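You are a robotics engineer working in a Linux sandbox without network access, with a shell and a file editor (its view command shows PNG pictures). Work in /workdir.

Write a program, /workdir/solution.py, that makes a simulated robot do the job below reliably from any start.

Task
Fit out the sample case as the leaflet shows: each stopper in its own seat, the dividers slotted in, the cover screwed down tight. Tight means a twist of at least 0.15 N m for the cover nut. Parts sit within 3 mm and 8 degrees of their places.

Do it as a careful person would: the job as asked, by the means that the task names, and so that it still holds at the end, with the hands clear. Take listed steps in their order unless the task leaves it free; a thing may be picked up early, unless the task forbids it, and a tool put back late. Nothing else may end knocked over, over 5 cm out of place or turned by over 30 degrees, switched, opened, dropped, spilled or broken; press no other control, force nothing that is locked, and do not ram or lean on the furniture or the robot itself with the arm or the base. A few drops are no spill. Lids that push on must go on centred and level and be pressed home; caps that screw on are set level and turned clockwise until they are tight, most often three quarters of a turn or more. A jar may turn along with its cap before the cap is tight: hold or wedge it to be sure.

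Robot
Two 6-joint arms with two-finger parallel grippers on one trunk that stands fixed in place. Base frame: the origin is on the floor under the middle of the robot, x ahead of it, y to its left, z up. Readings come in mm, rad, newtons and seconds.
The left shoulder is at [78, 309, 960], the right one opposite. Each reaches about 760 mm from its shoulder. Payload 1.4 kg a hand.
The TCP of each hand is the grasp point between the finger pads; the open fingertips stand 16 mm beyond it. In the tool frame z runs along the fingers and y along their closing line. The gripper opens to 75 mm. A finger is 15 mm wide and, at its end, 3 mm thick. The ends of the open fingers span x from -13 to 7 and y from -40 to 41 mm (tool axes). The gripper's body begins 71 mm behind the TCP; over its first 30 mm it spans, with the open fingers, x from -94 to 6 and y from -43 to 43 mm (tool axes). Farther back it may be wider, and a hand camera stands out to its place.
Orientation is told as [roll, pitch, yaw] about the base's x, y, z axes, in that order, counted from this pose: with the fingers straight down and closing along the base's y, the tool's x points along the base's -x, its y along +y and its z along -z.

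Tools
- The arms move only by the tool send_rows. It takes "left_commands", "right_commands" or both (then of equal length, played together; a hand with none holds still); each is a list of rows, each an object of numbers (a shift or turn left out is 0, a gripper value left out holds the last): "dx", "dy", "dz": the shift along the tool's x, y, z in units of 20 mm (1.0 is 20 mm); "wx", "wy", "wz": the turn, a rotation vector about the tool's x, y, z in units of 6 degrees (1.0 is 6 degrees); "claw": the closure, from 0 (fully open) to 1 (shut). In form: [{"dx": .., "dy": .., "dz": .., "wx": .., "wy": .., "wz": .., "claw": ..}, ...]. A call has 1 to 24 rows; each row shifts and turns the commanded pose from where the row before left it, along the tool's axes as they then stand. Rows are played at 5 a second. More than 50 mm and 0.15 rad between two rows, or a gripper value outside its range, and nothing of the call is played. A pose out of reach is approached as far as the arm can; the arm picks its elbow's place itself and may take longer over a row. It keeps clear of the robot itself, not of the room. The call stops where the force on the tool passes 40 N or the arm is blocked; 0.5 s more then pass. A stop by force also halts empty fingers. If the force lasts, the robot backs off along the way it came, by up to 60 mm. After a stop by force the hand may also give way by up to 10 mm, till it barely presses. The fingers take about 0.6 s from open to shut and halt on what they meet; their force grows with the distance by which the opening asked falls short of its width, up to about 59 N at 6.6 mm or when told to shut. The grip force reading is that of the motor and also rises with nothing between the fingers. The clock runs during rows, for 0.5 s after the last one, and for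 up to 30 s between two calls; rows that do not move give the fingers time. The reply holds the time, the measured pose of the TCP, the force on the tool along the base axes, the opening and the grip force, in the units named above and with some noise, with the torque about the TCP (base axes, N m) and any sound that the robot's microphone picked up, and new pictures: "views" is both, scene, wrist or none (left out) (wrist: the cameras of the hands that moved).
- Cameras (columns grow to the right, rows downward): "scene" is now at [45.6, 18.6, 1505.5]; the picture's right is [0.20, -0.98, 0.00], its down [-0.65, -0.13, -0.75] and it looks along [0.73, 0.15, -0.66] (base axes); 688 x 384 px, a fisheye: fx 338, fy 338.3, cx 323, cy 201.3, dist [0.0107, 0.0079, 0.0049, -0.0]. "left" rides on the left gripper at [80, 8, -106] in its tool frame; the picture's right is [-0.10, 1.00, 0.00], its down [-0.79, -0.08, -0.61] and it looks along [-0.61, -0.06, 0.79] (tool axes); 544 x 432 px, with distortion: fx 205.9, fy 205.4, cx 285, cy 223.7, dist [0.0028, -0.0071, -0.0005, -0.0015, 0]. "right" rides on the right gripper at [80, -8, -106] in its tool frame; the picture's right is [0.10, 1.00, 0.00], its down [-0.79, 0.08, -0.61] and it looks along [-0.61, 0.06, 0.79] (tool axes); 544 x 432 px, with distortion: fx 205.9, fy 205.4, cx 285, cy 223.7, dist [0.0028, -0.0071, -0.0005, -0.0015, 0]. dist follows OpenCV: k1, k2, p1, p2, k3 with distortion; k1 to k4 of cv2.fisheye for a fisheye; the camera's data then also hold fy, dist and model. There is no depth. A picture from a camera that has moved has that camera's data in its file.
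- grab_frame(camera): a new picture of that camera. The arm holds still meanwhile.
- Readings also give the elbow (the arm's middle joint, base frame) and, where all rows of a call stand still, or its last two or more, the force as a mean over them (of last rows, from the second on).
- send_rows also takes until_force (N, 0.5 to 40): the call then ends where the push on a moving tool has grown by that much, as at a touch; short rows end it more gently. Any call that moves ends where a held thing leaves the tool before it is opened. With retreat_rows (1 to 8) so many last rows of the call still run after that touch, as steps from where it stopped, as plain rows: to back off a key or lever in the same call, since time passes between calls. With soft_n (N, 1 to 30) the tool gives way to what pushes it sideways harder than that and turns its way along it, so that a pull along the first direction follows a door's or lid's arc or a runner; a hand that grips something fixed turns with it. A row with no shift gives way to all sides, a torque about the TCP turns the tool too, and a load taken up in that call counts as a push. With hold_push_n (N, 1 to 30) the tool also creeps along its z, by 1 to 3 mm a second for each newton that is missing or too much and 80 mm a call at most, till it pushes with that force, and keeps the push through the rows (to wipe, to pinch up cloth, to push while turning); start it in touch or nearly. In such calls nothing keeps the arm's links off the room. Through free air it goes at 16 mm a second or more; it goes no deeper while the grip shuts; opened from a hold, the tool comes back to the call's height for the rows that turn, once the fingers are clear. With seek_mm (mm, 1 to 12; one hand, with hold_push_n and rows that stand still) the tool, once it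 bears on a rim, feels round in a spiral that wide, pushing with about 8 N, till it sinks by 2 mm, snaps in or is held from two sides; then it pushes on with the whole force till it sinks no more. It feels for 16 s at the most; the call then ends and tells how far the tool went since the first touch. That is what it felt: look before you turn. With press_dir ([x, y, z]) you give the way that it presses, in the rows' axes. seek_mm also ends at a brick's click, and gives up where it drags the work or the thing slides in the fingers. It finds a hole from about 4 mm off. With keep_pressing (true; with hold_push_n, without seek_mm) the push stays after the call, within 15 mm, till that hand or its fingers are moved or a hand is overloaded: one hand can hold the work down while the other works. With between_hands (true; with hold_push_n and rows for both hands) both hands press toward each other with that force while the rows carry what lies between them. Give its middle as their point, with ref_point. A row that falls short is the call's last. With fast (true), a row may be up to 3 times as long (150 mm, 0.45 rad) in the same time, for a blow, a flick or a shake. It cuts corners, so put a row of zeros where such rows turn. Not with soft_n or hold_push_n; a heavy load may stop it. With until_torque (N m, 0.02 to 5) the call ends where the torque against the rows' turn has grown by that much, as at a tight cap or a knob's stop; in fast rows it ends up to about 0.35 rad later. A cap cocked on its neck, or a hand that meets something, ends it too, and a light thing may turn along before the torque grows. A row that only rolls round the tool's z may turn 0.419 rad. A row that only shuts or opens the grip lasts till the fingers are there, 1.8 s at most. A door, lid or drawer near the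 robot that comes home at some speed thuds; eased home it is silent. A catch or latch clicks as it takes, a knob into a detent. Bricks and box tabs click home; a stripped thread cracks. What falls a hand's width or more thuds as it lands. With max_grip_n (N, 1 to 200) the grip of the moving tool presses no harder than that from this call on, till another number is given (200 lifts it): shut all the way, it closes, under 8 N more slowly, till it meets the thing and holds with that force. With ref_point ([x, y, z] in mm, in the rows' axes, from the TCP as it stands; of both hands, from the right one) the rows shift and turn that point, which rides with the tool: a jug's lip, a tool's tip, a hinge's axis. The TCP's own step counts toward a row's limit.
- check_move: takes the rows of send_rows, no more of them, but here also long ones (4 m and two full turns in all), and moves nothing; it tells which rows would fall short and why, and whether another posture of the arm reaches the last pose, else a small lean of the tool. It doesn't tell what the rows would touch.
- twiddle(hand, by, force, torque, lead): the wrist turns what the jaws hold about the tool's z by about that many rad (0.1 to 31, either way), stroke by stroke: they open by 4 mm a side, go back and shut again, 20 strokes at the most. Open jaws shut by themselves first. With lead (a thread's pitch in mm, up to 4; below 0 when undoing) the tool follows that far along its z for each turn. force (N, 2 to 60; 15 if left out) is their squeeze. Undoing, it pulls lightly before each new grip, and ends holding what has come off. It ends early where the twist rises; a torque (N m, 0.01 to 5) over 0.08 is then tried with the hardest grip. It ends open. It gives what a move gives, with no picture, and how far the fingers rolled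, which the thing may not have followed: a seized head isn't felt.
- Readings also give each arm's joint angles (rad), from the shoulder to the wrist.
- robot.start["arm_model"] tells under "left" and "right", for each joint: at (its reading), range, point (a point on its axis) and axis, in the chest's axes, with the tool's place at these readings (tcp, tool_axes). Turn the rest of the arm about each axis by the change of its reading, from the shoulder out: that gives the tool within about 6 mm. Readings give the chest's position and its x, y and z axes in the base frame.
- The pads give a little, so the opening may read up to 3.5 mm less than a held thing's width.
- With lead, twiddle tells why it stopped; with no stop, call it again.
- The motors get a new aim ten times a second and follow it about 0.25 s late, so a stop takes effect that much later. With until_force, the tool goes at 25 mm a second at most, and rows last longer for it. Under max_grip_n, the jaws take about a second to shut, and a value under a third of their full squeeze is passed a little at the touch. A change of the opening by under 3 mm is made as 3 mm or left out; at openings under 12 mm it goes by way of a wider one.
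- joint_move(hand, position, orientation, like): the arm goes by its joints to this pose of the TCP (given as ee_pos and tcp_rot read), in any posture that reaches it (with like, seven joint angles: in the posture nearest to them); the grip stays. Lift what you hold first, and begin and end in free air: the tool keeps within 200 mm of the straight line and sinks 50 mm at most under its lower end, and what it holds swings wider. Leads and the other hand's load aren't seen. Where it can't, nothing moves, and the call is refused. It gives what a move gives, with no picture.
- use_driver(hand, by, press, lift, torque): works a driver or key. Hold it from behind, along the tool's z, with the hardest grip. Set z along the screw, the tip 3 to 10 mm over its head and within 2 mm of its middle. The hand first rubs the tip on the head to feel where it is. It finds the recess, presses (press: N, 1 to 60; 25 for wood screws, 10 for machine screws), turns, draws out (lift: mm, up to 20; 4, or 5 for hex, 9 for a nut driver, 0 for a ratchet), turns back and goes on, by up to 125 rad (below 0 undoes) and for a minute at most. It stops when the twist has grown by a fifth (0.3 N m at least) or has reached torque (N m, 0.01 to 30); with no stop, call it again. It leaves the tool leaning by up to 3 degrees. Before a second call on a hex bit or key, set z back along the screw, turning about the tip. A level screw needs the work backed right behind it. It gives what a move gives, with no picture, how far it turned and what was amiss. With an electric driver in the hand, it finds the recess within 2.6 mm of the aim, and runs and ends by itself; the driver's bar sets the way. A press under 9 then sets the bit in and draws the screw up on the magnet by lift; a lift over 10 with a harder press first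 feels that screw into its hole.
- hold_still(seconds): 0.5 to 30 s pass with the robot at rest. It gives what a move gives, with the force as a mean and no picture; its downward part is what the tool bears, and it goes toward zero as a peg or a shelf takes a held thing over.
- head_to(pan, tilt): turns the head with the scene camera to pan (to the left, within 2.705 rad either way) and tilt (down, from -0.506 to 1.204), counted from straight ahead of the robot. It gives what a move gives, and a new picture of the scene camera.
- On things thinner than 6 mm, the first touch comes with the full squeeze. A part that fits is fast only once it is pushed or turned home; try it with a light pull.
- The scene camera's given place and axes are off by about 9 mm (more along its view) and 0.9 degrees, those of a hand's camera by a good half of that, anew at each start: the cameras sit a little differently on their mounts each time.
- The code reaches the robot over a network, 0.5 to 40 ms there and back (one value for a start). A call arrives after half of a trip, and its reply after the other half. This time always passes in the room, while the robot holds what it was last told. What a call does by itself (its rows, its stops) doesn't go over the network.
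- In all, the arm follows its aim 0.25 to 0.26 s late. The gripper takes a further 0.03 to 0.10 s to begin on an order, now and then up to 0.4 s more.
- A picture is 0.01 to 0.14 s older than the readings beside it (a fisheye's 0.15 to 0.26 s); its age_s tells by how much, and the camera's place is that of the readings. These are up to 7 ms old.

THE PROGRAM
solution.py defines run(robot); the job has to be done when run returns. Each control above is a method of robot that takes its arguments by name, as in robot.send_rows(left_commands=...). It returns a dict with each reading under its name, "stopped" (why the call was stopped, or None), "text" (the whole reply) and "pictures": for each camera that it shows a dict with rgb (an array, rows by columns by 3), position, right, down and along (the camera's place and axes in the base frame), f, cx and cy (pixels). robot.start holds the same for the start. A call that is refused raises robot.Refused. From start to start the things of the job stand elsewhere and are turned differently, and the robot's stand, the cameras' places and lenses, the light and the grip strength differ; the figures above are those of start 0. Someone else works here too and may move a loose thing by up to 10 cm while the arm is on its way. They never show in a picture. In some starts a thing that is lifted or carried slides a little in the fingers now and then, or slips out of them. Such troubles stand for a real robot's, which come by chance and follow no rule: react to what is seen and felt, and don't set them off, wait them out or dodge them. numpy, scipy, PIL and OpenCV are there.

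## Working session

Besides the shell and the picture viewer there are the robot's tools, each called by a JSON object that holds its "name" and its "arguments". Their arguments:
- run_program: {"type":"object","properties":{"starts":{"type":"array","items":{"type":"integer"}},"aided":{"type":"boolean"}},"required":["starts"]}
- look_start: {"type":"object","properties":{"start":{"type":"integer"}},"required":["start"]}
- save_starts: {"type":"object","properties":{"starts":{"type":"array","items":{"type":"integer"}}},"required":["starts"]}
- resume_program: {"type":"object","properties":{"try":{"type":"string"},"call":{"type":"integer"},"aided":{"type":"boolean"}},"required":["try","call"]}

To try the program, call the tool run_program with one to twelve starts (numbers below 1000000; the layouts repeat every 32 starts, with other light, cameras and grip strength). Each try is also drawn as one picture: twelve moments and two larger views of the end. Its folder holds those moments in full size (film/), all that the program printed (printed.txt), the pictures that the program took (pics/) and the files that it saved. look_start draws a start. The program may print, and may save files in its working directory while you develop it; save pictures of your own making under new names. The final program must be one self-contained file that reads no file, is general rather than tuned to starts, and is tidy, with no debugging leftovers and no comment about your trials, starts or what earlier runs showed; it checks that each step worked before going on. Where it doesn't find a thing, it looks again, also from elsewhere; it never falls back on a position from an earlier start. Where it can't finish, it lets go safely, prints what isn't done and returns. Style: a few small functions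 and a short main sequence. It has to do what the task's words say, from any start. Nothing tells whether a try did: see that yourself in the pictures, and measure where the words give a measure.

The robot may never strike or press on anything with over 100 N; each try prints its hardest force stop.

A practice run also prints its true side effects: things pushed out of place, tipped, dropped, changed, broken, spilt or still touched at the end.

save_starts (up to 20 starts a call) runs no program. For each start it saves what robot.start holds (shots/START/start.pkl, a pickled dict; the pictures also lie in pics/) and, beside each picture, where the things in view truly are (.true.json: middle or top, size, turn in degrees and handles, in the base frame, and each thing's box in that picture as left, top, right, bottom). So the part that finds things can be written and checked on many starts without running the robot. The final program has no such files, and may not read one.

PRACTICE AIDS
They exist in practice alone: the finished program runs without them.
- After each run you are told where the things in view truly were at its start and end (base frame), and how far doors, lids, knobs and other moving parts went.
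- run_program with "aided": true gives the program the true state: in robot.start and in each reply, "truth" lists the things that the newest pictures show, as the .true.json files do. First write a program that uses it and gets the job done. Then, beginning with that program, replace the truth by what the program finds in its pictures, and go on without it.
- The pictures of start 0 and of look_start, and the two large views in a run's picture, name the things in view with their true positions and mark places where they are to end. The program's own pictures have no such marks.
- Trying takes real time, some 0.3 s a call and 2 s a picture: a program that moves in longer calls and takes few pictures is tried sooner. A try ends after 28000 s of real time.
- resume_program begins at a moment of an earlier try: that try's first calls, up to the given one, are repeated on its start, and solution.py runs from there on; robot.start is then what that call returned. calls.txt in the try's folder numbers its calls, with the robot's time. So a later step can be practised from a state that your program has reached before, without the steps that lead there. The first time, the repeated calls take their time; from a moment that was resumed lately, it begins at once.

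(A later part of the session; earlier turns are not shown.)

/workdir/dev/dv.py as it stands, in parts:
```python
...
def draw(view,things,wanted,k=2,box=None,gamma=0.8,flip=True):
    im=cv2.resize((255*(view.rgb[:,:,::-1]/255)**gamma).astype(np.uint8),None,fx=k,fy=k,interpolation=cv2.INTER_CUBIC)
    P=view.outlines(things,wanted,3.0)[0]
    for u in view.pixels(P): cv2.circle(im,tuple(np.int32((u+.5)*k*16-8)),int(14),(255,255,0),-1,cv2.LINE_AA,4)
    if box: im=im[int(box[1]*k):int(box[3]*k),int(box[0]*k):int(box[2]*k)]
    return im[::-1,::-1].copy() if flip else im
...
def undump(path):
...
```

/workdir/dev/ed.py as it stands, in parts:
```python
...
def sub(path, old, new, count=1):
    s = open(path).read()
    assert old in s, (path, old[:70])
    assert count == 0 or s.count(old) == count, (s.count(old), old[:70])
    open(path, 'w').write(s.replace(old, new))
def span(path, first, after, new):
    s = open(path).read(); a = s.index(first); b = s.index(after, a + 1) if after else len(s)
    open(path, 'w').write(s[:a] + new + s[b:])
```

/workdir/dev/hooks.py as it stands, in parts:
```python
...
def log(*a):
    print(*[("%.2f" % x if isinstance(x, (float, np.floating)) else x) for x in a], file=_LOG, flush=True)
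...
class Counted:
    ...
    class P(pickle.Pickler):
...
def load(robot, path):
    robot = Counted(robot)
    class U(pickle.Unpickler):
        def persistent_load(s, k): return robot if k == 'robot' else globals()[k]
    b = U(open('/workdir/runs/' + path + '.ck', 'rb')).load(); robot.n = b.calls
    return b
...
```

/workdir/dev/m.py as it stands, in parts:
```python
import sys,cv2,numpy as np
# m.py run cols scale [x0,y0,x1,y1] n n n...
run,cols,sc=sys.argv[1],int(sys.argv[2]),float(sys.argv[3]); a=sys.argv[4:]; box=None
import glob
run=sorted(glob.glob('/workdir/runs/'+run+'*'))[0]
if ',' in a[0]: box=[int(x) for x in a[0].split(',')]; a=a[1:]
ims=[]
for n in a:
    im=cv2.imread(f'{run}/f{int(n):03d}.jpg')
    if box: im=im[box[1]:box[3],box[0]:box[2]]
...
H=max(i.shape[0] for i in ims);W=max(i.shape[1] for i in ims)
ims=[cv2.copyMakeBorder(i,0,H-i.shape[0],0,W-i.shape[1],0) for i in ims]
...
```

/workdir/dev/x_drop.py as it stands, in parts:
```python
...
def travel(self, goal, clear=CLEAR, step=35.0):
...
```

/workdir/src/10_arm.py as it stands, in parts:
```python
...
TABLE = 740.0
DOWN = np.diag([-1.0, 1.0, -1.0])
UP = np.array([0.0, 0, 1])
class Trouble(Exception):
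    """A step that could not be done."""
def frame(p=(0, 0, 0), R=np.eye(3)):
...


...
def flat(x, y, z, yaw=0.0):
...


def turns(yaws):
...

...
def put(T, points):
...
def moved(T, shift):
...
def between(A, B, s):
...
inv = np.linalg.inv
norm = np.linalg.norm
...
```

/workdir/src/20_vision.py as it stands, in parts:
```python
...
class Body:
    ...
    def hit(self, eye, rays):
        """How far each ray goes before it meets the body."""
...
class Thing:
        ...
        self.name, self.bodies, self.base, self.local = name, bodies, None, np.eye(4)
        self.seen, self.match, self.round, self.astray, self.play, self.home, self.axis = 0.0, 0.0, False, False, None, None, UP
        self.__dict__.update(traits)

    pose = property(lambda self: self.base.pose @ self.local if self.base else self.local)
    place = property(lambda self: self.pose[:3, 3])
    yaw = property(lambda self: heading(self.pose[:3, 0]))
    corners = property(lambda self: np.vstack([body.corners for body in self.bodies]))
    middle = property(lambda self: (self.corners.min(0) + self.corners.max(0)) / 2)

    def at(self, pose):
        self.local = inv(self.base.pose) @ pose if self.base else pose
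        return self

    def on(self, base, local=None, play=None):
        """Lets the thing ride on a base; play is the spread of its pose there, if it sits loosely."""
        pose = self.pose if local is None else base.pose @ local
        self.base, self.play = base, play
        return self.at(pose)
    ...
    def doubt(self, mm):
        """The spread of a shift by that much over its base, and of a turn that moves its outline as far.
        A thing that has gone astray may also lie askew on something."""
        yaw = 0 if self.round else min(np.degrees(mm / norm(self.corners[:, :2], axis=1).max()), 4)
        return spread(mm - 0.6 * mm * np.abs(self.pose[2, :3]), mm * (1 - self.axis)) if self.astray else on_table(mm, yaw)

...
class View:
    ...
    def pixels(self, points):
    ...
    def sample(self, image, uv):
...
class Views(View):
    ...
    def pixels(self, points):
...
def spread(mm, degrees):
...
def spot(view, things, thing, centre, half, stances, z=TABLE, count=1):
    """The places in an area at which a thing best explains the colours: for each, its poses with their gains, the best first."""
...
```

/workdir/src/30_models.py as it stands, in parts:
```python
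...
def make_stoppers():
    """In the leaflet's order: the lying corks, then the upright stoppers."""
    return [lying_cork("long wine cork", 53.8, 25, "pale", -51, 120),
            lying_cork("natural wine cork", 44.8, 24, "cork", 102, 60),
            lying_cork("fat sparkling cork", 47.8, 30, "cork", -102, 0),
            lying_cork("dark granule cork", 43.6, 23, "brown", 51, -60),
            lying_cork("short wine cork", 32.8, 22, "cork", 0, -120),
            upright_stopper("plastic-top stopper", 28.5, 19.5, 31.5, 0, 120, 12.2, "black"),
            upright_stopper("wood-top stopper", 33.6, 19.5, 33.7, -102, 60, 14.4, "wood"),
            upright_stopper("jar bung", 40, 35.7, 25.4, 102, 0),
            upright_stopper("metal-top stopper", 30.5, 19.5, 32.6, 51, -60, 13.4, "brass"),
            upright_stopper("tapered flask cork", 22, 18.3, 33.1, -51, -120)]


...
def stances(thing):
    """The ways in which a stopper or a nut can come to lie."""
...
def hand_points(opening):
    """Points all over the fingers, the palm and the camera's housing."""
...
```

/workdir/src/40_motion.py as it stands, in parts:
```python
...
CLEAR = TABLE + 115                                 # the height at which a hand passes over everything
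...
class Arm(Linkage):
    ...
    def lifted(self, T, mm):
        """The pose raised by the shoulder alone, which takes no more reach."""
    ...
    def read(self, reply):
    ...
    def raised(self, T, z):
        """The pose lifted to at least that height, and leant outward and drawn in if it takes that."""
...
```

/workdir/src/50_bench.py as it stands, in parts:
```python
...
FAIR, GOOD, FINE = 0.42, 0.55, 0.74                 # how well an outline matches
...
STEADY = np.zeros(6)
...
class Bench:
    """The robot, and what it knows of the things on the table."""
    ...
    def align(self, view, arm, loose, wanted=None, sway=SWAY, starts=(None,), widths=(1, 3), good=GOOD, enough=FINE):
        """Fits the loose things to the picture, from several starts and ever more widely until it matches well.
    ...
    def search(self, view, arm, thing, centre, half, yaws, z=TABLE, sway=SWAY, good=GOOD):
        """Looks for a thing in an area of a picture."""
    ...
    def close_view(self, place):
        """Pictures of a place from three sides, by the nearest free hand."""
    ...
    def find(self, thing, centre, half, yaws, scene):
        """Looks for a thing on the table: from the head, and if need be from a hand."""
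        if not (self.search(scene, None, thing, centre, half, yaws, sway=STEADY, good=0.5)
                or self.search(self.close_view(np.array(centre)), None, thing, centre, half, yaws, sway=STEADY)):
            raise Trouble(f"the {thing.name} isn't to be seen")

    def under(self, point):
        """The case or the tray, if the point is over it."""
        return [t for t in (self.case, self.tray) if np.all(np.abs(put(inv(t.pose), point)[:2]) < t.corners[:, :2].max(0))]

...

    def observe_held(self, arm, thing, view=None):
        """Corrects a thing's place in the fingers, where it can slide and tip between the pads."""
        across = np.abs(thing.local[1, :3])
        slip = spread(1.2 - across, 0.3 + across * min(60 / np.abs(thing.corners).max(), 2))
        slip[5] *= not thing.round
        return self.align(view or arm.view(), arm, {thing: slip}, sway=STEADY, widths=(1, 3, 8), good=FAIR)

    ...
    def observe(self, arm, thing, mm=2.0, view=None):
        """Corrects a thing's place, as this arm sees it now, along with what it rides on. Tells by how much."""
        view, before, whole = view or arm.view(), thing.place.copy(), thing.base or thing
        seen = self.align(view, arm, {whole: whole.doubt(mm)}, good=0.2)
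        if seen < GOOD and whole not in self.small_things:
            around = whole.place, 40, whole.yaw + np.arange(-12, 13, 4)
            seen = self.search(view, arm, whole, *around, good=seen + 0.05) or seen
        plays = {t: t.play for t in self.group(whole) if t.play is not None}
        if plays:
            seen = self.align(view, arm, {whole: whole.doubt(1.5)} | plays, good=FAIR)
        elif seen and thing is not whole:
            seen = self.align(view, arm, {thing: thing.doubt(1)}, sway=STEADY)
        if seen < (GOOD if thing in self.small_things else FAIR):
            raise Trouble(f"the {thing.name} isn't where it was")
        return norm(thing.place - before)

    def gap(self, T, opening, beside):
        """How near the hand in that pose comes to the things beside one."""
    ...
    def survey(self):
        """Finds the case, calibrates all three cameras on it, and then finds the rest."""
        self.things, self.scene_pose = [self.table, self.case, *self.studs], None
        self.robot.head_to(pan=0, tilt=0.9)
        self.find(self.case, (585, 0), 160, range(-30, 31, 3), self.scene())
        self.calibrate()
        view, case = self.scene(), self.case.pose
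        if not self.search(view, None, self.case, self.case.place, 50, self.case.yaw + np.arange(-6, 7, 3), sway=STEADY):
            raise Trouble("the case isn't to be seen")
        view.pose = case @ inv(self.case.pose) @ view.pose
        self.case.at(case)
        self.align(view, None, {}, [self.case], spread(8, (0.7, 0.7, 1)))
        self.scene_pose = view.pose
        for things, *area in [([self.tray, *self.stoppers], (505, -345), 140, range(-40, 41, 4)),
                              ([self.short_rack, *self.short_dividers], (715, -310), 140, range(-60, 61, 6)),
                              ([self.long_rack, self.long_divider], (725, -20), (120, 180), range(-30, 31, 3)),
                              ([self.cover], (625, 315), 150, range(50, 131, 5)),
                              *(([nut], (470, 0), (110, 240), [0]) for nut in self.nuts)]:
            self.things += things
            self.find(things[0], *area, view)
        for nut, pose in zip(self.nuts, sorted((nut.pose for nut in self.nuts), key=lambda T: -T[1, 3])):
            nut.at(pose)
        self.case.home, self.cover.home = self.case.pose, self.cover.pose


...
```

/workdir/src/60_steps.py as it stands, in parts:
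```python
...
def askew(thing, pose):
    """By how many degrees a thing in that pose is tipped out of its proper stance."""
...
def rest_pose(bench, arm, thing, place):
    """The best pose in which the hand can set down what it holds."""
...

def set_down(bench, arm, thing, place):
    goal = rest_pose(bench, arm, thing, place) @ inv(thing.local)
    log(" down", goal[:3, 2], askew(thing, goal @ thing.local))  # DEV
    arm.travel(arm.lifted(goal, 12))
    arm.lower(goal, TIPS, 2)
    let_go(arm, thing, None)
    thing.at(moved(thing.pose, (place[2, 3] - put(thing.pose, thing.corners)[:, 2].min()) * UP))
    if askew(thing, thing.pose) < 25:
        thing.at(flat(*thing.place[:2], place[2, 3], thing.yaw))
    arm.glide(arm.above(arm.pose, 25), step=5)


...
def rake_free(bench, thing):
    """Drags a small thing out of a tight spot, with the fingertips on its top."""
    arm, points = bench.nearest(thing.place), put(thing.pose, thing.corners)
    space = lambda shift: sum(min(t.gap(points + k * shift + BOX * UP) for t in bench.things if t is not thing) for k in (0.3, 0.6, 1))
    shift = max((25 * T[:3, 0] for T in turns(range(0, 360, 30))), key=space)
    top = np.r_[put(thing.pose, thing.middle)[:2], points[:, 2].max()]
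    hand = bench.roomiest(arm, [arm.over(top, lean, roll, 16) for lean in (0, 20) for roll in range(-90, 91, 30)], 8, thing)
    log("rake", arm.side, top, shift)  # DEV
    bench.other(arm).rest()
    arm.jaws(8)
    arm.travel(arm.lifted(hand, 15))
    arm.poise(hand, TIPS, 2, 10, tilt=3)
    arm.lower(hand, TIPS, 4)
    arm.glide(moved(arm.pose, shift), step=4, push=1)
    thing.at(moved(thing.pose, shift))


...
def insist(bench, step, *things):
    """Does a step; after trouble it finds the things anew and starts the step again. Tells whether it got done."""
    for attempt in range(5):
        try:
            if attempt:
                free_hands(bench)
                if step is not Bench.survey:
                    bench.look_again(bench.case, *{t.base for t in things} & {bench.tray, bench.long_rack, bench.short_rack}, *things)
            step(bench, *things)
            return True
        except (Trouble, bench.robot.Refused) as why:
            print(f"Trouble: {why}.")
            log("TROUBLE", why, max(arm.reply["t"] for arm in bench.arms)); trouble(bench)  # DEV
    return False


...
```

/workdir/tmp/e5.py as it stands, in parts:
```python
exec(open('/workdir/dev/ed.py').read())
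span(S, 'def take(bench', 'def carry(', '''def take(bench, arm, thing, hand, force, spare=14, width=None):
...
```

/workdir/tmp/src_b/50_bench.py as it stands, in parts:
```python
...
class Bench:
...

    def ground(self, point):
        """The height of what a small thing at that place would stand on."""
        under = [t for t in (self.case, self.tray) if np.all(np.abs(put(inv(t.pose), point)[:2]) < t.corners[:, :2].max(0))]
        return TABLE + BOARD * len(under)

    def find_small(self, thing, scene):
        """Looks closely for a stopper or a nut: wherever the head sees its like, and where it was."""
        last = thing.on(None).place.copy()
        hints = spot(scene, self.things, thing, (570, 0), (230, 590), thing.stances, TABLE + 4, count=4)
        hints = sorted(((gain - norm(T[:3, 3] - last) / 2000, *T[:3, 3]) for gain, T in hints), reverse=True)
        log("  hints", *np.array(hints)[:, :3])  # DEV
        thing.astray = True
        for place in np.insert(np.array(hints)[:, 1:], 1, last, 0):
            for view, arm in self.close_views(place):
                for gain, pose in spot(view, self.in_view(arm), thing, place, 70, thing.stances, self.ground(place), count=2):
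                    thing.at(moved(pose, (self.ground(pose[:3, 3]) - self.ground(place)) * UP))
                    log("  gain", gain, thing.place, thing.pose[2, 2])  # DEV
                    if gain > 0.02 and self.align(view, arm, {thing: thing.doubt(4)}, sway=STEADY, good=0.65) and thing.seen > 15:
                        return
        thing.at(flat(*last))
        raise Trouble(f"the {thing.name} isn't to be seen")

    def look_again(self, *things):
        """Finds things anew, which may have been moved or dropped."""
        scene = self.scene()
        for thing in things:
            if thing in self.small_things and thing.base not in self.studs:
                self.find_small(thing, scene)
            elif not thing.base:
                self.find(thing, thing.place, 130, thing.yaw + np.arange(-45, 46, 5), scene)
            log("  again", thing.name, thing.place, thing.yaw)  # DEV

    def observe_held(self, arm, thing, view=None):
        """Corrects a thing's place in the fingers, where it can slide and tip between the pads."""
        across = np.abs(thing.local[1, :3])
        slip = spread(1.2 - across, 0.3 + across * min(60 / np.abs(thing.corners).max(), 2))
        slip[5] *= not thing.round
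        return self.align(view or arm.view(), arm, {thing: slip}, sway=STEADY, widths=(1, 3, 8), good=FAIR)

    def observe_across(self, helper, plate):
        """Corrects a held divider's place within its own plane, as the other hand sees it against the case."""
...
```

View /workdir/tmp/a.png

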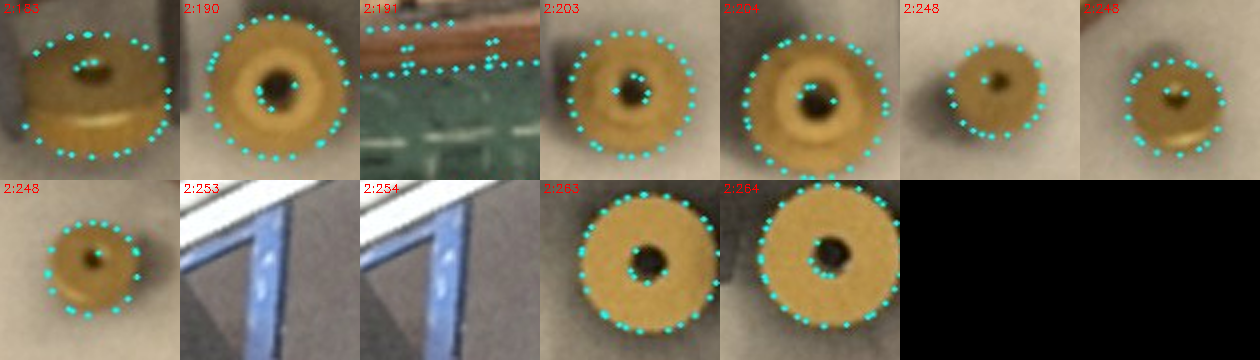

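```bash
cd /workdir; cat dev/ed.py; cat > dev/b1.py <<'E'
exec(open('/workdir/dev/dv.py').read())
import hashlib
def cases(pattern):
    seen=set()
    for p in sorted(glob.glob('/workdir/runs/'+pattern+'/d*.pkl')):
        d=pickle.load(open(p,'rb'))
        if isinstance(d['pic'],dict) or len(d['pic'])<2: continue
        name=d['things'][list(d['loose'])[0]][0]
        if name in('case','tray'): continue
        h=hashlib.md5(d['pic'][0]['rgb'].tobytes()).hexdigest()
        if h in seen: continue
        seen.add(h); yield p
def bench_of(p):
    v,T,loose,wanted,hand,sway=undump(p)
    b=Bench.__new__(Bench); b.things=T; g=lambda n:[t for t in T if t.name==n]
    b.case,b.tray=g('case')[0],g('tray')[0]; b.nuts=g('cover nut'); b.small_things=[t for t in T if hasattr(t,'width') and t.name!='cover' and 'divider' not in t.name]
    t=next(iter(loose)); t.astray=True
    return b,v,t
if __name__=='__main__':
  for p in cases('042*'):
    b,v,t=bench_of(p); place=t.place.copy(); t0=time.time(); out=[]
    for z in (0,10,24,44):
        o=spot(v,b.things,t,place,70,stances(t),TABLE+z,count=2); out.append('%d:%.2f/%.2f'%(z,o[0][0][0],o[1][0][0])+str(np.int32(o[0][0][1][:2,3])))
    print(p[24:26],p[-7:-4],t.name[:8],*out,'%.0fs'%(time.time()-t0))
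E
timeout 550 python dev/b1.py
```

```text
A, V, M, N, B, S, H = ['/workdir/' + p for p in ('src/10_arm.py', 'src/20_vision.py', 'src/30_models.py', 'src/40_motion.py', 'src/50_bench.py', 'src/60_steps.py', 'dev/hooks.py')]
def sub(path, old, new, count=1):
    s = open(path).read()
    assert old in s, (path, old[:70])
    assert count == 0 or s.count(old) == count, (s.count(old), old[:70])
    open(path, 'w').write(s.replace(old, new))
def span(path, first, after, new):
    s = open(path).read(); a = s.index(first); b = s.index(after, a + 1) if after else len(s)
    open(path, 'w').write(s[:a] + new + s[b:])
/d 188 cover nu 0:0.09/-0.27[455 152] 10:-0.04/-0.27[453 154] 24:-0.26/-0.26[445 156] 44:-0.24/-0.25[513 131] 1s
/d 195 cover nu 0:0.09/-0.27[455 151] 10:-0.04/-0.27[453 153] 24:-0.26/-0.26[445 157] 44:-0.24/-0.26[513 130] 1s
/d 202 cover nu 0:0.09/-0.27[456 151] 10:-0.04/-0.27[454 153] 24:-0.26/-0.26[445 155] 44:-0.24/-0.25[513 130] 1s
/d 211 cover nu 0:0.14/-0.03[409  87] 10:-0.02/-0.09[407  91] 24:-0.24/-0.26[418  30] 44:-0.16/-0.19[385 111] 1s
/d 215 cover nu 0:0.16/-0.04[411  87] 10:-0.01/-0.09[409  91] 24:-0.24/-0.24[417  30] 44:-0.17/-0.19[384 113] 1s
/d 224 cover nu 0:0.13/-0.21[415 162] 10:-0.02/-0.25[413 164] 24:-0.25/-0.29[405 168] 44:-0.17/-0.26[375 172] 1s
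/d 228 cover nu 0:0.10/-0.26[420 160] 10:-0.03/-0.26[418 164] 24:-0.26/-0.32[410 166] 44:-0.22/-0.26[375 175] 1s
/d 235 cover nu 0:0.09/-0.23[420 160] 10:-0.03/-0.26[418 164] 24:-0.25/-0.32[410 166] 44:-0.21/-0.26[375 177] 1s
/d 251 cover nu 0:0.16/-0.17[453   4] 10:0.09/-0.18[453   6] 24:-0.16/-0.18[498 -51] 44:-0.11/-0.24[477  32] 1s
/d 261 cover nu 0:0.19/-0.16[454   3] 10:0.11/-0.17[452   5] 24:-0.16/-0.17[497 -47] 44:-0.10/-0.22[476  31] 1s
/d 270 cover nu 0:0.14/-0.30[410 -59] 10:-0.03/-0.32[410 -64] 24:-0.27/-0.31[406 -64] 44:-0.22/-0.25[457   0] 1s
/d 280 cover nu 0:0.11/-0.01[ 404 -227] 10:-0.00/-0.07[ 402 -227] 24:-0.16/-0.22[ 408 -159] 44:-0.20/-0.26[ 402 -162] 1s
/d 315 long win 0:0.34/0.11[ 470 -413] 10:0.32/0.08[ 467 -410] 24:0.15/-0.00[ 461 -404] 44:-0.01/-0.04[ 464 -398] 1s
/d 328 long win 0:0.35/0.13[ 472 -440] 10:0.34/0.09[ 469 -434] 24:0.19/0.03[ 463 -431] 44:-0.01/-0.05[ 457 -428] 1s
/d 401 short wi 0:0.13/0.10[ 408 -153] 10:0.16/0.14[ 460 -179] 24:0.21/0.17[ 458 -174] 44:0.12/0.12[ 406 -166] 1s
/d 411 short wi 0:0.11/0.09[ 455 -175] 10:0.15/0.13[ 444 -180] 24:0.20/0.17[ 453 -175] 44:0.10/0.08[ 435 -170] 1s
/d 420 short wi 0:0.09/0.07[ 444 -175] 10:0.14/0.10[ 439 -178] 24:0.17/0.15[ 453 -175] 44:0.08/0.04[ 432 -168] 1s
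/d 424 short wi 0:0.00/0.00[ 351 -193] 10:0.00/0.00[ 351 -193] 24:0.00/0.00[ 351 -193] 44:0.00/0.00[ 351 -193] 1s
/d 430 short wi 0:0.10/0.10[ 447 -175] 10:0.15/0.12[ 444 -180] 24:0.20/0.18[ 455 -175] 44:0.12/0.08[ 435 -170] 1s
/d 056 cover nu 0:0.08/-0.03[448 101] 10:-0.02/-0.05[448 103] 24:-0.19/-0.20[455 111] 44:-0.18/-0.20[446  87] 1s
/d 065 cover nu 0:0.12/-0.33[412 146] 10:0.05/-0.32[410 149] 24:-0.19/-0.24[408 153] 44:-0.16/-0.20[379 169] 1s
/d 075 cover nu 0:0.22/-0.27[425 228] 10:0.00/-0.32[420 223] 24:-0.29/-0.31[494 161] 44:-0.25/-0.36[492 165] 1s
/d 089 cover nu 0:0.22/-0.27[426 227] 10:0.02/-0.30[422 222] 24:-0.29/-0.29[495 175] 44:-0.25/-0.37[489 153] 1s
/d 102 cover nu 0:0.22/-0.27[420 216] 10:0.01/-0.29[423 221] 24:-0.29/-0.30[421 223] 44:-0.25/-0.38[488 169] 1s
/d 114 cover nu 0:0.09/-0.24[422 136] 10:0.05/-0.20[422 138] 24:-0.16/-0.16[420 142] 44:-0.21/-0.21[383 153] 1s
/d 129 cover nu 0:-0.28/-0.29[ 431 -435] 10:-0.26/-0.30[ 432 -440] 24:-0.33/-0.35[ 434 -444] 44:-0.30/-0.37[ 490 -423] 1s
/d 131 cover nu 0:-0.03/-0.04[ 370 -444] 10:-0.03/-0.03[ 362 -429] 24:-0.03/-0.04[ 364 -393] 44:-0.04/-0.05[ 368 -420] 1s
/d 133 cover nu 0:-0.17/-0.18[ 371 -500] 10:-0.15/-0.16[ 371 -469] 24:-0.19/-0.21[ 464 -492] 44:-0.18/-0.19[ 428 -521] 1s
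/d 135 cover nu 0:-0.15/-0.17[ 370 -512] 10:-0.14/-0.15[ 370 -483] 24:-0.14/-0.14[ 370 -434] 44:-0.14/-0.15[ 370 -386] 1s
/d 137 cover nu 0:0.04/-0.10[426 366] 10:-0.04/-0.11[424 364] 24:-0.26/-0.27[447 296] 44:-0.30/-0.34[429 341] 1s
/d 148 cover nu 0:0.09/-0.21[423 129] 10:0.04/-0.17[423 131] 24:-0.15/-0.16[483  69] 44:-0.21/-0.22[384 146] 1s
/d 209 fat spar 0:0.28/0.16[418 -19] 10:0.33/0.13[412 -19] 24:0.17/0.04[409 -22] 44:-0.04/-0.08[406 -22] 1s
/d 250 short wi 0:0.01/0.01[ 452 -122] 10:0.04/-0.01[ 400 -127] 24:0.15/0.03[ 397 -132] 44:0.35/0.03[ 408 -138] 1s
/d 255 short wi 0:0.07/0.03[ 364 -112] 10:0.08/0.04[ 405 -125] 24:0.14/0.09[ 400 -130] 44:0.21/0.05[ 406 -138] 1s
/d 260 short wi 0:0.13/0.02[406 -88] 10:0.13/0.01[406 -99] 24:0.12/-0.00[ 406 -114] 44:0.08/-0.01[ 406 -135] 1s
/d 263 short wi 0:0.17/0.15[ 328 -127] 10:0.16/0.16[ 333 -153] 24:0.16/0.15[ 338 -182] 44:0.19/0.17[ 339 -101] 1s
/d 268 short wi 0:0.01/0.01[ 416 -166] 10:0.04/-0.01[ 403 -125] 24:0.15/0.01[ 400 -132] 44:0.34/0.04[ 406 -138] 1s
/d 273 short wi 0:0.09/0.03[ 364 -112] 10:0.06/0.06[ 405 -125] 24:0.12/0.12[ 400 -130] 44:0.25/0.06[ 406 -138] 1s
/d 279 short wi 0:0.00/0.00[ 476 -109] 10:0.00/0.00[ 408 -197] 24:0.00/0.00[ 380 -207] 44:0.00/0.00[ 328 -210] 1s
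/d 062 cover nu 0:0.19/-0.27[514 169] 10:-0.00/-0.25[512 169] 24:-0.27/-0.29[560 135] 44:-0.27/-0.29[560 148] 1s
/d 087 cover nu 0:0.04/-0.11[ 524 -290] 10:0.05/-0.09[ 514 -290] 24:-0.09/-0.16[ 512 -286] 44:-0.19/-0.22[ 475 -279] 1s
/d 098 cover nu 0:-0.07/-0.08[ 546 -293] 10:-0.07/-0.07[ 549 -263] 24:-0.05/-0.07[ 581 -232] 44:-0.06/-0.07[ 577 -218] 1s
/d 102 cover nu 0:0.05/-0.11[ 522 -292] 10:0.05/-0.09[ 515 -289] 24:-0.12/-0.17[ 513 -287] 44:-0.20/-0.22[ 483 -298] 1s
/d 113 cover nu 0:-0.06/-0.07[ 581 -281] 10:-0.04/-0.07[ 581 -281] 24:-0.04/-0.06[ 584 -258] 44:-0.04/-0.05[ 569 -235] 1s
/d 117 cover nu 0:0.05/-0.12[ 523 -293] 10:0.06/-0.09[ 514 -289] 24:-0.11/-0.16[ 512 -287] 44:-0.20/-0.23[ 470 -289] 1s
/d 119 cover nu 0:-0.09/-0.13[ 553 -273] 10:-0.11/-0.14[ 549 -255] 24:-0.12/-0.16[ 492 -242] 44:-0.14/-0.16[ 494 -226] 1s
/d 121 cover nu 0:-0.06/-0.06[ 489 -286] 10:-0.06/-0.07[ 496 -272] 24:-0.07/-0.08[ 493 -244] 44:-0.07/-0.08[ 526 -298] 1s
/d 123 cover nu 0:-0.07/-0.09[ 522 -299] 10:-0.05/-0.14[ 521 -281] 24:-0.10/-0.13[ 508 -257] 44:-0.14/-0.15[ 491 -225] 1s
/d 133 cover nu 0:-0.06/-0.06[ 487 -286] 10:-0.06/-0.07[ 484 -267] 24:-0.07/-0.08[ 492 -240] 44:-0.07/-0.08[ 523 -331] 1s
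/d 137 cover nu 0:0.05/-0.12[ 524 -293] 10:0.06/-0.09[ 515 -289] 24:-0.11/-0.16[ 512 -287] 44:-0.20/-0.23[ 490 -286] 1s
/d 164 long win 0:0.23/0.07[426 -24] 10:0.30/0.10[426 -27] 24:0.14/0.02[420 -33] 44:-0.02/-0.03[357   8] 1s
/d 179 long win 0:0.36/0.17[ 473 -380] 10:0.32/0.13[ 470 -377] 24:0.15/0.04[ 464 -371] 44:-0.01/-0.04[ 464 -359] 1s
/d 212 natural  0:0.28/0.18[ 488 -225] 10:0.28/0.14[ 485 -225] 24:0.13/0.02[ 474 -233] 44:0.03/-0.02[ 468 -219] 1s
/d 227 natural  0:0.28/0.19[ 488 -226] 10:0.28/0.15[ 485 -226] 24:0.13/0.03[ 476 -234] 44:0.02/-0.02[ 468 -220] 1s
/d 080 cover nu 0:0.05/-0.29[492 140] 10:-0.10/-0.27[492 144] 24:-0.22/-0.28[485 151] 44:-0.26/-0.27[523 146] 1s
/d 091 cover nu 0:0.05/-0.13[421 109] 10:-0.01/-0.11[419 113] 24:-0.19/-0.20[483  44] 44:-0.19/-0.19[380 132] 1s
/d 109 cover nu 0:-0.01/-0.18[ 441 -374] 10:0.03/-0.25[ 443 -367] 24:-0.09/-0.31[ 441 -363] 44:-0.23/-0.28[ 443 -337] 1s
/d 141 long win 0:0.40/0.14[ 447 -370] 10:0.37/0.13[ 444 -367] 24:0.17/0.03[ 441 -361] 44:0.05/-0.03[ 438 -355] 1s
/d 155 long win 0:0.43/0.22[ 431 -394] 10:0.41/0.18[ 428 -391] 24:0.26/0.07[ 422 -385] 44:0.06/-0.04[ 422 -379] 1s
/d 210 dark gra 0:-0.03/-0.08[ 407 -113] 10:-0.00/-0.08[ 407 -116] 24:-0.04/-0.09[ 407 -119] 44:-0.08/-0.10[494 -97] 1s
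/d 216 dark gra 0:-0.01/-0.06[ 404 -115] 10:0.04/-0.07[ 410 -118] 24:-0.00/-0.05[ 410 -121] 44:-0.05/-0.07[485 -93] 1s
/d 277 wood-top 0:0.12/-0.06[ 489 -114] 10:0.11/-0.00[ 486 -117] 24:0.03/0.02[ 484 -112] 44:-0.07/-0.09[ 489 -139] 1s
/d 283 wood-top 0:0.10/-0.05[ 488 -112] 10:0.11/-0.02[ 494 -109] 24:0.00/0.00[ 497 -145] 44:-0.08/-0.10[ 488 -140] 1s
/d 290 wood-top 0:0.09/-0.05[ 481 -107] 10:0.13/-0.05[ 478 -113] 24:0.05/-0.01[ 476 -116] 44:-0.07/-0.09[ 490 -138] 1s
/d 301 wood-top 0:0.11/-0.05[ 479 -110] 10:0.14/-0.03[ 484 -112] 24:0.08/0.00[ 481 -118] 44:-0.06/-0.06[ 496 -138] 1s
/d 313 wood-top 0:0.10/-0.04[ 492 -137] 10:0.13/-0.02[ 489 -137] 24:0.08/-0.01[ 483 -137] 44:-0.07/-0.08[ 471 -143] 1s
/d 319 wood-top 0:0.12/-0.02[ 492 -138] 10:0.14/-0.01[ 489 -138] 24:0.07/0.01[ 483 -141] 44:-0.06/-0.06[ 489 -136] 1s
/d 325 wood-top 0:0.06/-0.05[ 492 -138] 10:0.08/-0.04[ 486 -138] 24:0.04/-0.01[ 491 -135] 44:-0.07/-0.08[ 468 -147] 1s
/d 326 wood-top 0:0.02/-0.03[489 -97] 10:0.01/-0.01[ 483 -109] 24:-0.02/-0.02[ 501 -132] 44:-0.03/-0.03[ 418 -122] 1s
/d 328 wood-top 0:-0.12/-0.12[ 525 -218] 10:-0.12/-0.12[ 533 -180] 24:-0.12/-0.12[ 533 -186] 44:-0.11/-0.13[ 523 -124] 1s
/d 337 wood-top 0:0.05/-0.05[ 483 -140] 10:0.09/-0.06[ 480 -137] 24:0.03/-0.03[ 477 -134] 44:-0.10/-0.10[ 486 -140] 1s
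/d 371 jar bung 0:0.37/-0.02[ 516 -212] 10:0.34/-0.00[ 513 -222] 24:0.21/0.02[ 510 -219] 44:0.03/-0.03[ 505 -214] 1s
/d 382 jar bung 0:0.42/-0.04[ 471 -462] 10:0.38/-0.04[ 468 -459] 24:0.25/-0.04[ 471 -453] 44:0.02/-0.13[ 469 -445] 1s
/d 395 jar bung 0:0.44/-0.04[ 468 -458] 10:0.41/-0.08[ 474 -447] 24:0.22/-0.08[ 471 -444] 44:-0.02/-0.08[ 471 -442] 1s
/d 445 tapered  0:0.23/-0.18[ 501 -326] 10:0.24/-0.22[ 501 -326] 24:0.07/-0.21[ 498 -323] 44:-0.11/-0.21[ 501 -303] 1s
```

```bash
cd /workdir; f=$(ls -d runs/042_start5*)/log.txt; grep -B5 "nut isn't where" $f | grep fit | tr '\n' ' ' | sed 's/  */ /g; s/fit cover nut//g'; python dev/m.py 042_start5 3 0.6 200,250,900,700 89 125 139
```

```text
 [088]  0.84 n=11 [089]  0.00 n=0 [090]  0.00 n=0 [103]  0.83 n=9 [104]  0.00 n=0 [105]  0.00 n=0 [124]  0.00 n=0 [125]  0.00 n=0 [138]  0.00 n=0 [139]  0.00 n=0 
```

View /workdir/tmp/a.png

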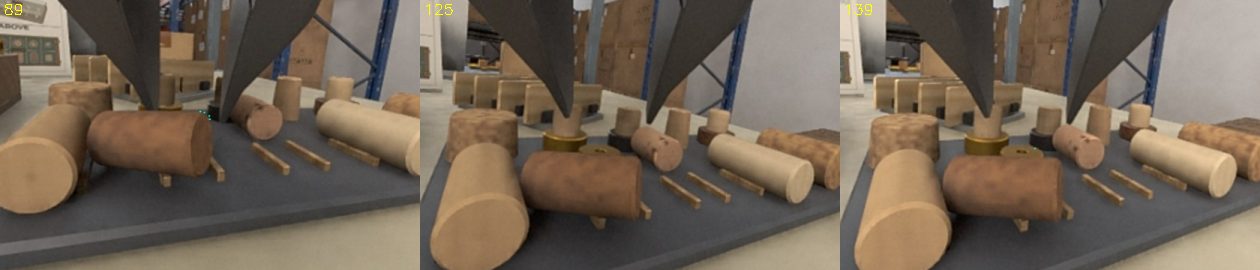

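```bash
cd /workdir; cat > dev/b2.py <<'E'
__name__='x'; exec(open('/workdir/dev/b1.py').read())
ims=[]
for p in cases('042*'):
    b,v,t=bench_of(p)
    if t.name!='cover nut': continue
    o=max((spot(v,b.things,t,t.place.copy(),70,stances(t),TABLE+z)[0] for z in (0,10)),key=lambda o:o[0][0])
    if o[0][0]<0.02 or abs(o[0][1][2,2])<.5: continue
    t.at(flat(*o[0][1][:2,3],TABLE+8*len(b.under(o[0][1][:3,3])))); S=[]; row=[]
    for w in v.parts:
        m=b.align(w,None,{t:spread(3,0)},sway=STEADY)
        zs=np.arange(5,20,0.25); ring=[(2*np.cos(a),2*np.sin(a),0) for a in np.arange(8)*np.pi/4]
        d=w.sample(w.tones,w.pixels(put(t.pose,zs[:,None,None]*UP+ring)))[...,0].mean(1)
        S.append(d); u=w.pixels(put(t.pose,(0,0,8))); row.append(cv2.resize(cv2.getRectSubPix(np.uint8(w.rgb[...,::-1]),(30,30),tuple(u)),(66,66),interpolation=cv2.INTER_CUBIC))
    ims.append(np.vstack(row))
    print(p[23],p[-7:-4],[float(zs[d.argmin()]) for d in S],zs[np.sum(S,0).argmin()],end=' | ')
cv2.imwrite('tmp/a.png',np.hstack(ims))
E
timeout 550 python dev/b2.py
```

```text
2 188 [14.25, 12.0, 12.5] 13.0 | 2 195 [13.5, 11.5, 11.5] 12.5 | 2 202 [13.75, 12.5, 12.5] 13.0 | 2 211 [13.0, 12.5, 12.75] 12.75 | 2 215 [14.25, 12.0, 13.0] 13.0 | 2 224 [12.25, 12.75, 13.25] 12.75 | 2 228 [13.75, 13.0, 13.0] 13.0 | 2 235 [14.5, 13.5, 12.75] 13.25 | 2 251 [10.5, 9.75, 10.75] 10.25 | 2 261 [10.5, 9.0, 10.0] 9.75 | 2 280 [9.75, 10.75, 10.25] 10.25 | 4 056 [14.5, 12.25, 12.25] 13.0 | 4 065 [11.0, 9.5, 10.25] 10.5 | 4 114 [10.25, 11.5, 10.0] 10.75 | 4 137 [10.75, 10.75, 9.75] 10.75 | 4 148 [10.0, 9.5, 10.0] 10.0 | 5 062 [10.75, 10.25, 10.5] 10.25 | 5 087 [10.75, 6.25, 10.25] 9.25 | 5 102 [9.25, 10.5, 10.25] 10.0 | 5 117 [10.25, 10.0, 10.5] 10.25 | 5 137 [10.0, 10.0, 7.25] 9.5 | 8 091 [11.5, 9.75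, 10.5] 10.5 | 8 109 [5.0, 10.0, 10.0] 9.0 | 
```

View /workdir/tmp/a.png

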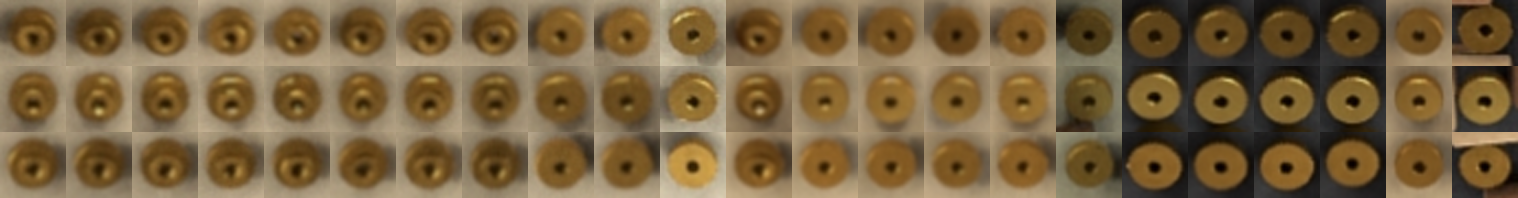

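```bash
cd /workdir; rm -rf tmp/src_c; cp -r src tmp/src_c; cat > tmp/e1.py <<'E'
exec(open('/workdir/dev/ed.py').read())
span(B, "    def under(self, point):", "    def observe_held(", '''    def ground(self, point):
        """The height of the table, or of what stands on it, under a point."""
        drops = [body.hit(put(inv(t.pose), point), -t.pose[2:3, :3])[0]
                 for t in (self.case, self.tray, self.cover) for body in t.bodies if body.trust]
        return max(point[2] - min(drops), TABLE)

    def pick_out(self, view, thing, place):
        """The best match for a stopper or a nut near a place, however it lies, and its pose."""
        bases = [t for t in (self.case, self.tray) if np.all(np.abs(put(inv(t.pose), place)[:2]) < t.corners[:, :2].max(0) + 60)]
        for base in bases:
            self.align(view, None, {base: base.doubt(3)}, sway=STEADY, good=FAIR)
        others, best = [t.centre for t in self.small_things if t is not thing], (0, None)
        found = [options for z in (0, 10, 24, 46)[:1 + 3 * len(bases)]
                 for options in spot(view, self.things, thing, place, 80, stances(thing), TABLE + z, count=3)]
        for options in sorted(found, key=lambda options: -options[0][0])[:6]:
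            starts = [T for rank, (gain, T) in enumerate(options) if gain > -0.1 and (rank < 4 or abs(T[2, :3] @ thing.axis) > 0.5)]
            seen = self.align(view, None, {thing: spread(4, 9 - 9 * thing.axis)}, sway=STEADY, starts=starts, widths=[1], enough=1)
            log("  gain", options[0][0], seen, thing.place, thing.pose[:3, :3] @ thing.axis) if seen else None  # DEV
            if seen > best[0] and thing.seen > 25 and norm(others - thing.centre, axis=1).min() > 12:
                best = seen, thing.pose
            if best[0] > 0.8:
                break
        return best

    def tell_side(self, view, nut):
        """Tells from the height of its dark hole which side of a nut is up."""
        over = frame(2 * nut.bodies[-1].middle, DOWN)
        pose, heights = nut.pose if nut.pose[2, 2] > 0 else nut.pose @ over, []
        bore = np.arange(5, 20, 0.25)[:, None, None] * UP + [2 * T[:3, 0] for T in turns(range(0, 360, 45))]
        for part in view.parts:
            self.align(part, None, {nut.at(pose): spread(3, 0)}, sway=STEADY)
            heights.append(bore[part.sample(part.tones, part.pixels(put(nut.pose, bore)))[..., 0].mean(1).argmin(), 0, 2])
        nut.at(pose @ over if np.median(heights) > 11.6 else pose)

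    def find_small(self, thing, scene):
        """Looks closely for a stopper or a nut: wherever the head sees its like, and where it was. Gives the pictures."""
        last, best = thing.on(None).place.copy(), (0, None, None)
        hints = [top for top, *_ in spot(scene, self.things, thing, (590, 0), (240, 590), stances(thing), TABLE + 4, count=4)]
        hints = sorted(((gain - norm(T[:3, 3] - last) / 2000, *put(T, thing.middle)) for gain, T in hints), reverse=True)
        log("  hints", *np.array(hints)[:, :3])  # DEV
        thing.astray = True
        for place in np.insert(np.array(hints)[:, 1:], int(hints[0][0] > 0.1), last, 0):
            view = self.close_view(place)
            best = max(best, (*self.pick_out(view, thing, place), view), key=lambda sight: sight[0])
            if best[0] > 0.65:
                break
        seen, pose, view = best
        thing.at(pose if seen else flat(*last))
        if not seen:
            raise Trouble(f"the {thing.name} isn't to be seen")
        if thing in self.nuts and abs(pose[2, 2]) > 0.7:
            self.tell_side(view, thing)
        ground = self.ground(thing.centre)
        above = put(thing.pose, thing.corners)[:, 2].min() - ground
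        if -9 < above < (7 if ground == TABLE else 2):
            thing.at(moved(thing.pose, -above * UP))
        return view

    def look_again(self, *things):
        """Finds things anew that may have been moved or dropped, and what they may have knocked aside."""
        scene = self.scene()
        for thing in things:
            if thing in self.small_things and thing.base not in self.studs:
                view = self.find_small(thing, scene)
                near = [t for t in self.small_things if 0 < norm(t.place - thing.place) < 75 and t.base not in self.studs]
                for neighbour in near:
                    if not self.align(view, None, {neighbour: neighbour.doubt(2)}, sway=STEADY, widths=[1], good=FAIR):
                        with suppress(Trouble):
                            self.find_small(neighbour, scene)
            elif not thing.base:
                self.find(thing, thing.place, 130, thing.yaw + np.arange(-45, 46, 5), scene)
            log("  again", thing.name, thing.place, thing.yaw)  # DEV

''')
sub(V, '''    middle = property(lambda self: (self.corners.min(0) + self.corners.max(0)) / 2)
''', '''    middle = property(lambda self: (self.corners.min(0) + self.corners.max(0)) / 2)
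    centre = property(lambda self: put(self.pose, self.middle))
''')
sub(V, "spread(mm - 0.6 * mm * np.abs(self.pose[2, :3]), mm * (1 - self.axis))", "spread(mm - mm * np.abs(self.pose[2, :3]), mm * (1 - self.axis))")
sub(S, "top = np.r_[put(thing.pose, thing.middle)[:2], points[:, 2].max()]", "top = np.r_[thing.centre[:2], points[:, 2].max()]")
sub(B, '''        view, before, whole = view or arm.view(), thing.place.copy(), thing.base or thing
''', '''        view, before, whole = view or arm.view(), thing.pose, thing.base or thing
        if thing.astray:        # it has been seen from three sides, while this picture may show little of it
            if not (self.align(view, arm, {thing: thing.doubt(mm)}, sway=STEADY, widths=[1]) and thing.seen > 15):
                thing.at(before)
            return norm(thing.place - before[:3, 3])
''')
sub(B, '''            raise Trouble(f"the {thing.name} isn't where it was")
        return norm(thing.place - before)''', '''            raise Trouble(f"the {thing.name} isn't where it was")
        return norm(thing.place - before[:3, 3])''')
sub(B, "sway=STEADY, good=0.5)\n", "sway=STEADY, good=FAIR if thing is self.case else 0.5)\n")
sub(B, "self.case.yaw + np.arange(-6, 7, 3), sway=STEADY):\n            raise Trouble(\"the case isn't to be seen\")\n", "self.case.yaw + np.arange(-6, 7, 3), sway=STEADY, good=0.3)\n")
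sub(B, "        if not self.search(view, None, self.case, self.case.place, 50, self.case.yaw + np.arange(-6", "        self.search(view, None, self.case, self.case.place, 50, self.case.yaw + np.arange(-6")
sub(B, '''        self.align(view, None, {}, [self.case], spread(8, (0.7, 0.7, 1)))
''', '''        if not self.align(view, None, {}, [self.case], spread(8, (0.7, 0.7, 1))):
            raise Trouble("the case isn't to be seen")
''')
sub(S, '''def set_down(bench, arm, thing, place):
    goal = rest_pose(bench, arm, thing, place) @ inv(thing.local)
    log(" down", goal[:3, 2], askew(thing, goal @ thing.local))  # DEV
    arm.travel(arm.lifted(goal, 12))
''', '''def lowest_way(bench, arm, thing, goal):
    """The least height at which the hand and what it holds pass well over everything."""
    points = np.vstack([hand_points(round(arm.opening)), put(thing.local, thing.corners)])
    for clear in np.arange(TABLE + 38, CLEAR, 8):
        ends = arm.raised(arm.pose, clear), arm.raised(goal, clear)
        swept = np.vstack([put(between(*ends, share), points) for share in np.linspace(0, 1, 40)])
        if min(t.gap(swept) for t in bench.things[1:] if t is not thing) > 15:
            return clear
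    return CLEAR


def set_down(bench, arm, thing, place):
    goal = rest_pose(bench, arm, thing, place) @ inv(thing.local)
    log(" down", goal[:3, 2], askew(thing, goal @ thing.local), lowest_way(bench, arm, thing, arm.lifted(goal, 12)) - TABLE)  # DEV
    arm.travel(arm.lifted(goal, 12), lowest_way(bench, arm, thing, arm.lifted(goal, 12)), step=20)
''')
sub(S, "    for attempt in range(5):", "    for attempt in range(8):")
E
python tmp/e1.py; grep -n "under(" src/*.py; grep "fit case" $(ls -d runs/042_start2*)/log.txt | sed -n '1,8p;118,135p' | tr '\n' ' ' | sed 's/  */ /g; s/fit case//g'
```

```text
 [001]  0.53 n=219 [002]  0.54 n=218 [003]  0.44 n=216 [004]  0.49 n=219 [005]  0.27 n=221 [006]  0.50 n=219 [007]  0.91 n=347 [008]  0.84 n=360 [118]  0.90 n=223 [119]  0.38 n=287 [120]  0.88 n=271 [121]  0.88 n=324 [122]  0.49 n=220 [123]  0.50 n=219 [124]  0.29 n=218 [125]  0.49 n=219 [126]  0.39 n=221 [127]  0.50 n=219 [128]  0.51 n=219 [129]  0.50 n=219 [130]  0.44 n=215 [131]  0.51 n=219 [132]  0.28 n=221 [133]  0.54 n=218 [134]  0.93 n=360 [135]  0.87 n=371 
```

```bash
cd /workdir; for s in 2 4 5 8; do grep -B3 "spot tray" $(ls -d runs/042_start$s*)/log.txt | grep fit | head -1; done | tr '\n' ' '; cat > dev/b3.py <<'E'
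__name__='x'; exec(open('/workdir/dev/b1.py').read())
for k,p in enumerate(cases('042*')):
    b,v,t=bench_of(p); b.cover=[x for x in b.things if x.name=='cover'][0]
    if t.name in('cover nut','long wine cork','jar bung') and k%4: continue
    t0=time.time(); m,P=b.pick_out(v,t,t.place.copy()); s=''
    if m:
        t.at(P)
        if t in b.nuts and abs(P[2,2])>.7: b.tell_side(v,t)
        s='%s %d %.1f'%(np.int32(t.centre),askew(t,t.pose),put(t.pose,t.corners)[:,2].min()-b.ground(t.centre))
    print(p[23],p[-7:-4],t.name[:5],'%.2f'%m,s,'%.0fs'%(time.time()-t0),end=' | ',flush=True)
E
timeout 570 python dev/b3.py
```

```text
  [160] fit case 0.50 n=219   [037] fit case 0.72 n=213   [038] fit case 0.72 n=209   [036] fit case 0.73 n=225 2 188 cover 0.90 [456 150 743] 176 -2.7 3s | 2 215 cover 0.91 [411  87 744] 177 -2.0 1s | 2 251 cover 0.86 [453   3 746] 3 0.6 3s | 2 315 long  0.98 [ 467 -410  759] 0 -1.3 2s | 2 401 short 0.93 [ 422 -143  760] 12 -1.5 4s | 2 411 short 0.00  5s | 2 420 short 0.00  5s | 2 424 short 0.00  2s | 2 430 short 0.00  5s | 4 065 cover 0.85 [412 147 746] 1 0.9 1s | 4 114 cover 0.91 [422 136 746] 2 0.7 1s | 4 135 cover 0.00  3s | 4 209 fat s 0.98 [412 -19 763] 0 0.5 2s | 4 250 short 0.92 [ 407 -139  796] 0 -1.5 2s | 4 255 short 0.93 [ 407 -139  796] 0 -1.0 2s | 4 260 short 0.66 [ 406 -140  795] 0 -2.2 5s | 4 263 short 0.00  4s | 4 268 short 0.88 [ 407 -139  796] 1 -1.2 2s | 4 273 short 0.94 [ 407 -139  796] 0 -1.3 2s | 4 279 short 0.00  2s | 5 087 cover 0.63 [ 514 -288  755] 4 1.0 4s | 5 117 cover 0.62 [ 514 -288  753] 2 -0.1 4s | 5 133 cover 0.00  3s | 5 212 natur 0.89 [ 485 -225  760] 0 -0.0 2s | 5 227 natur 0.87 [ 485 -226  760] 1 -0.3 2s | 8 109 cover 0.75 [ 446 -372  754] 84 -6.6 3s | 8 210 dark  0.73 [ 411 -119  765] 12 1.7 5s | 8 216 dark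  0.82 [ 410 -119  765] 15 0.3 3s | 8 277 wood- 0.83 [488 -99 763] 111 0.2 4s | 8 283 wood- 0.84 [487 -96 763] 109 0.5 3s | 8 290 wood- 0.68 [480 -98 766] 110 3.3 7s | 8 301 wood- 0.75 [484 -99 766] 109 3.0 7s | 8 313 wood- 0.00  7s | 8 319 wood- 0.66 [ 485 -122  770] 78 2.8 6s | 8 325 wood- 0.00  6s | 8 326 wood- 0.00  5s | 8 328 wood- 0.00  3s | 8 337 wood- 0.83 [ 480 -136  770] 1 5.4 4s | 8 382 jar b 0.94 [ 475 -451  766] 94 -0.7 2s | 8 445 taper 0.88 [ 501 -325  764] 0 -0.6 2s | 
```

```bash
cd /workdir; grep -B1 "spot tray" $(ls -d runs/042_start2*)/log.txt | head -1; python - <<'E'
__name__='x'; exec(open('/workdir/dev/b1.py').read())
p=glob.glob('runs/042_start2*/d411.pkl')[0]
b,v,t=bench_of(p); b.cover=[x for x in b.things if x.name=='cover'][0]
for z in (0,10,24,46):
    print(z,[(round(float(o[0][0]),2),np.int32(o[0][1][:2,3])) for o in spot(v,b.things,t,t.place.copy(),80,stances(t),TABLE+z,count=4)])
t.at(flat(425.6,-143.9,748.2,39)); print(b.align(v,None,{t:spread(4,9-9*t.axis)},sway=STEADY))
cv2.imwrite('tmp/a.png',draw(v,b.things,[t,b.case],k=1)[100:400])
E
```

```text
  [161] fit case 0.77 n=217
0 [(0.12, array([ 510, -118], dtype=int32)), (0.11, array([ 507, -149], dtype=int32)), (0.11, array([ 455, -175], dtype=int32)), (0.09, array([510, -93], dtype=int32))]
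10 [(0.15, array([ 444, -180], dtype=int32)), (0.15, array([ 499, -116], dtype=int32)), (0.14, array([ 499, -157], dtype=int32)), (0.13, array([ 395, -178], dtype=int32))]
24 [(0.2, array([ 453, -175], dtype=int32)), (0.19, array([ 505, -131], dtype=int32)), (0.18, array([ 505, -157], dtype=int32)), (0.16, array([ 406, -175], dtype=int32))]
46 [(0.07, array([ 432, -173], dtype=int32)), (0.07, array([ 406, -168], dtype=int32)), (0.04, array([484, -82], dtype=int32)), (0.03, array([ 468, -173], dtype=int32))]
0.950092184591891
```

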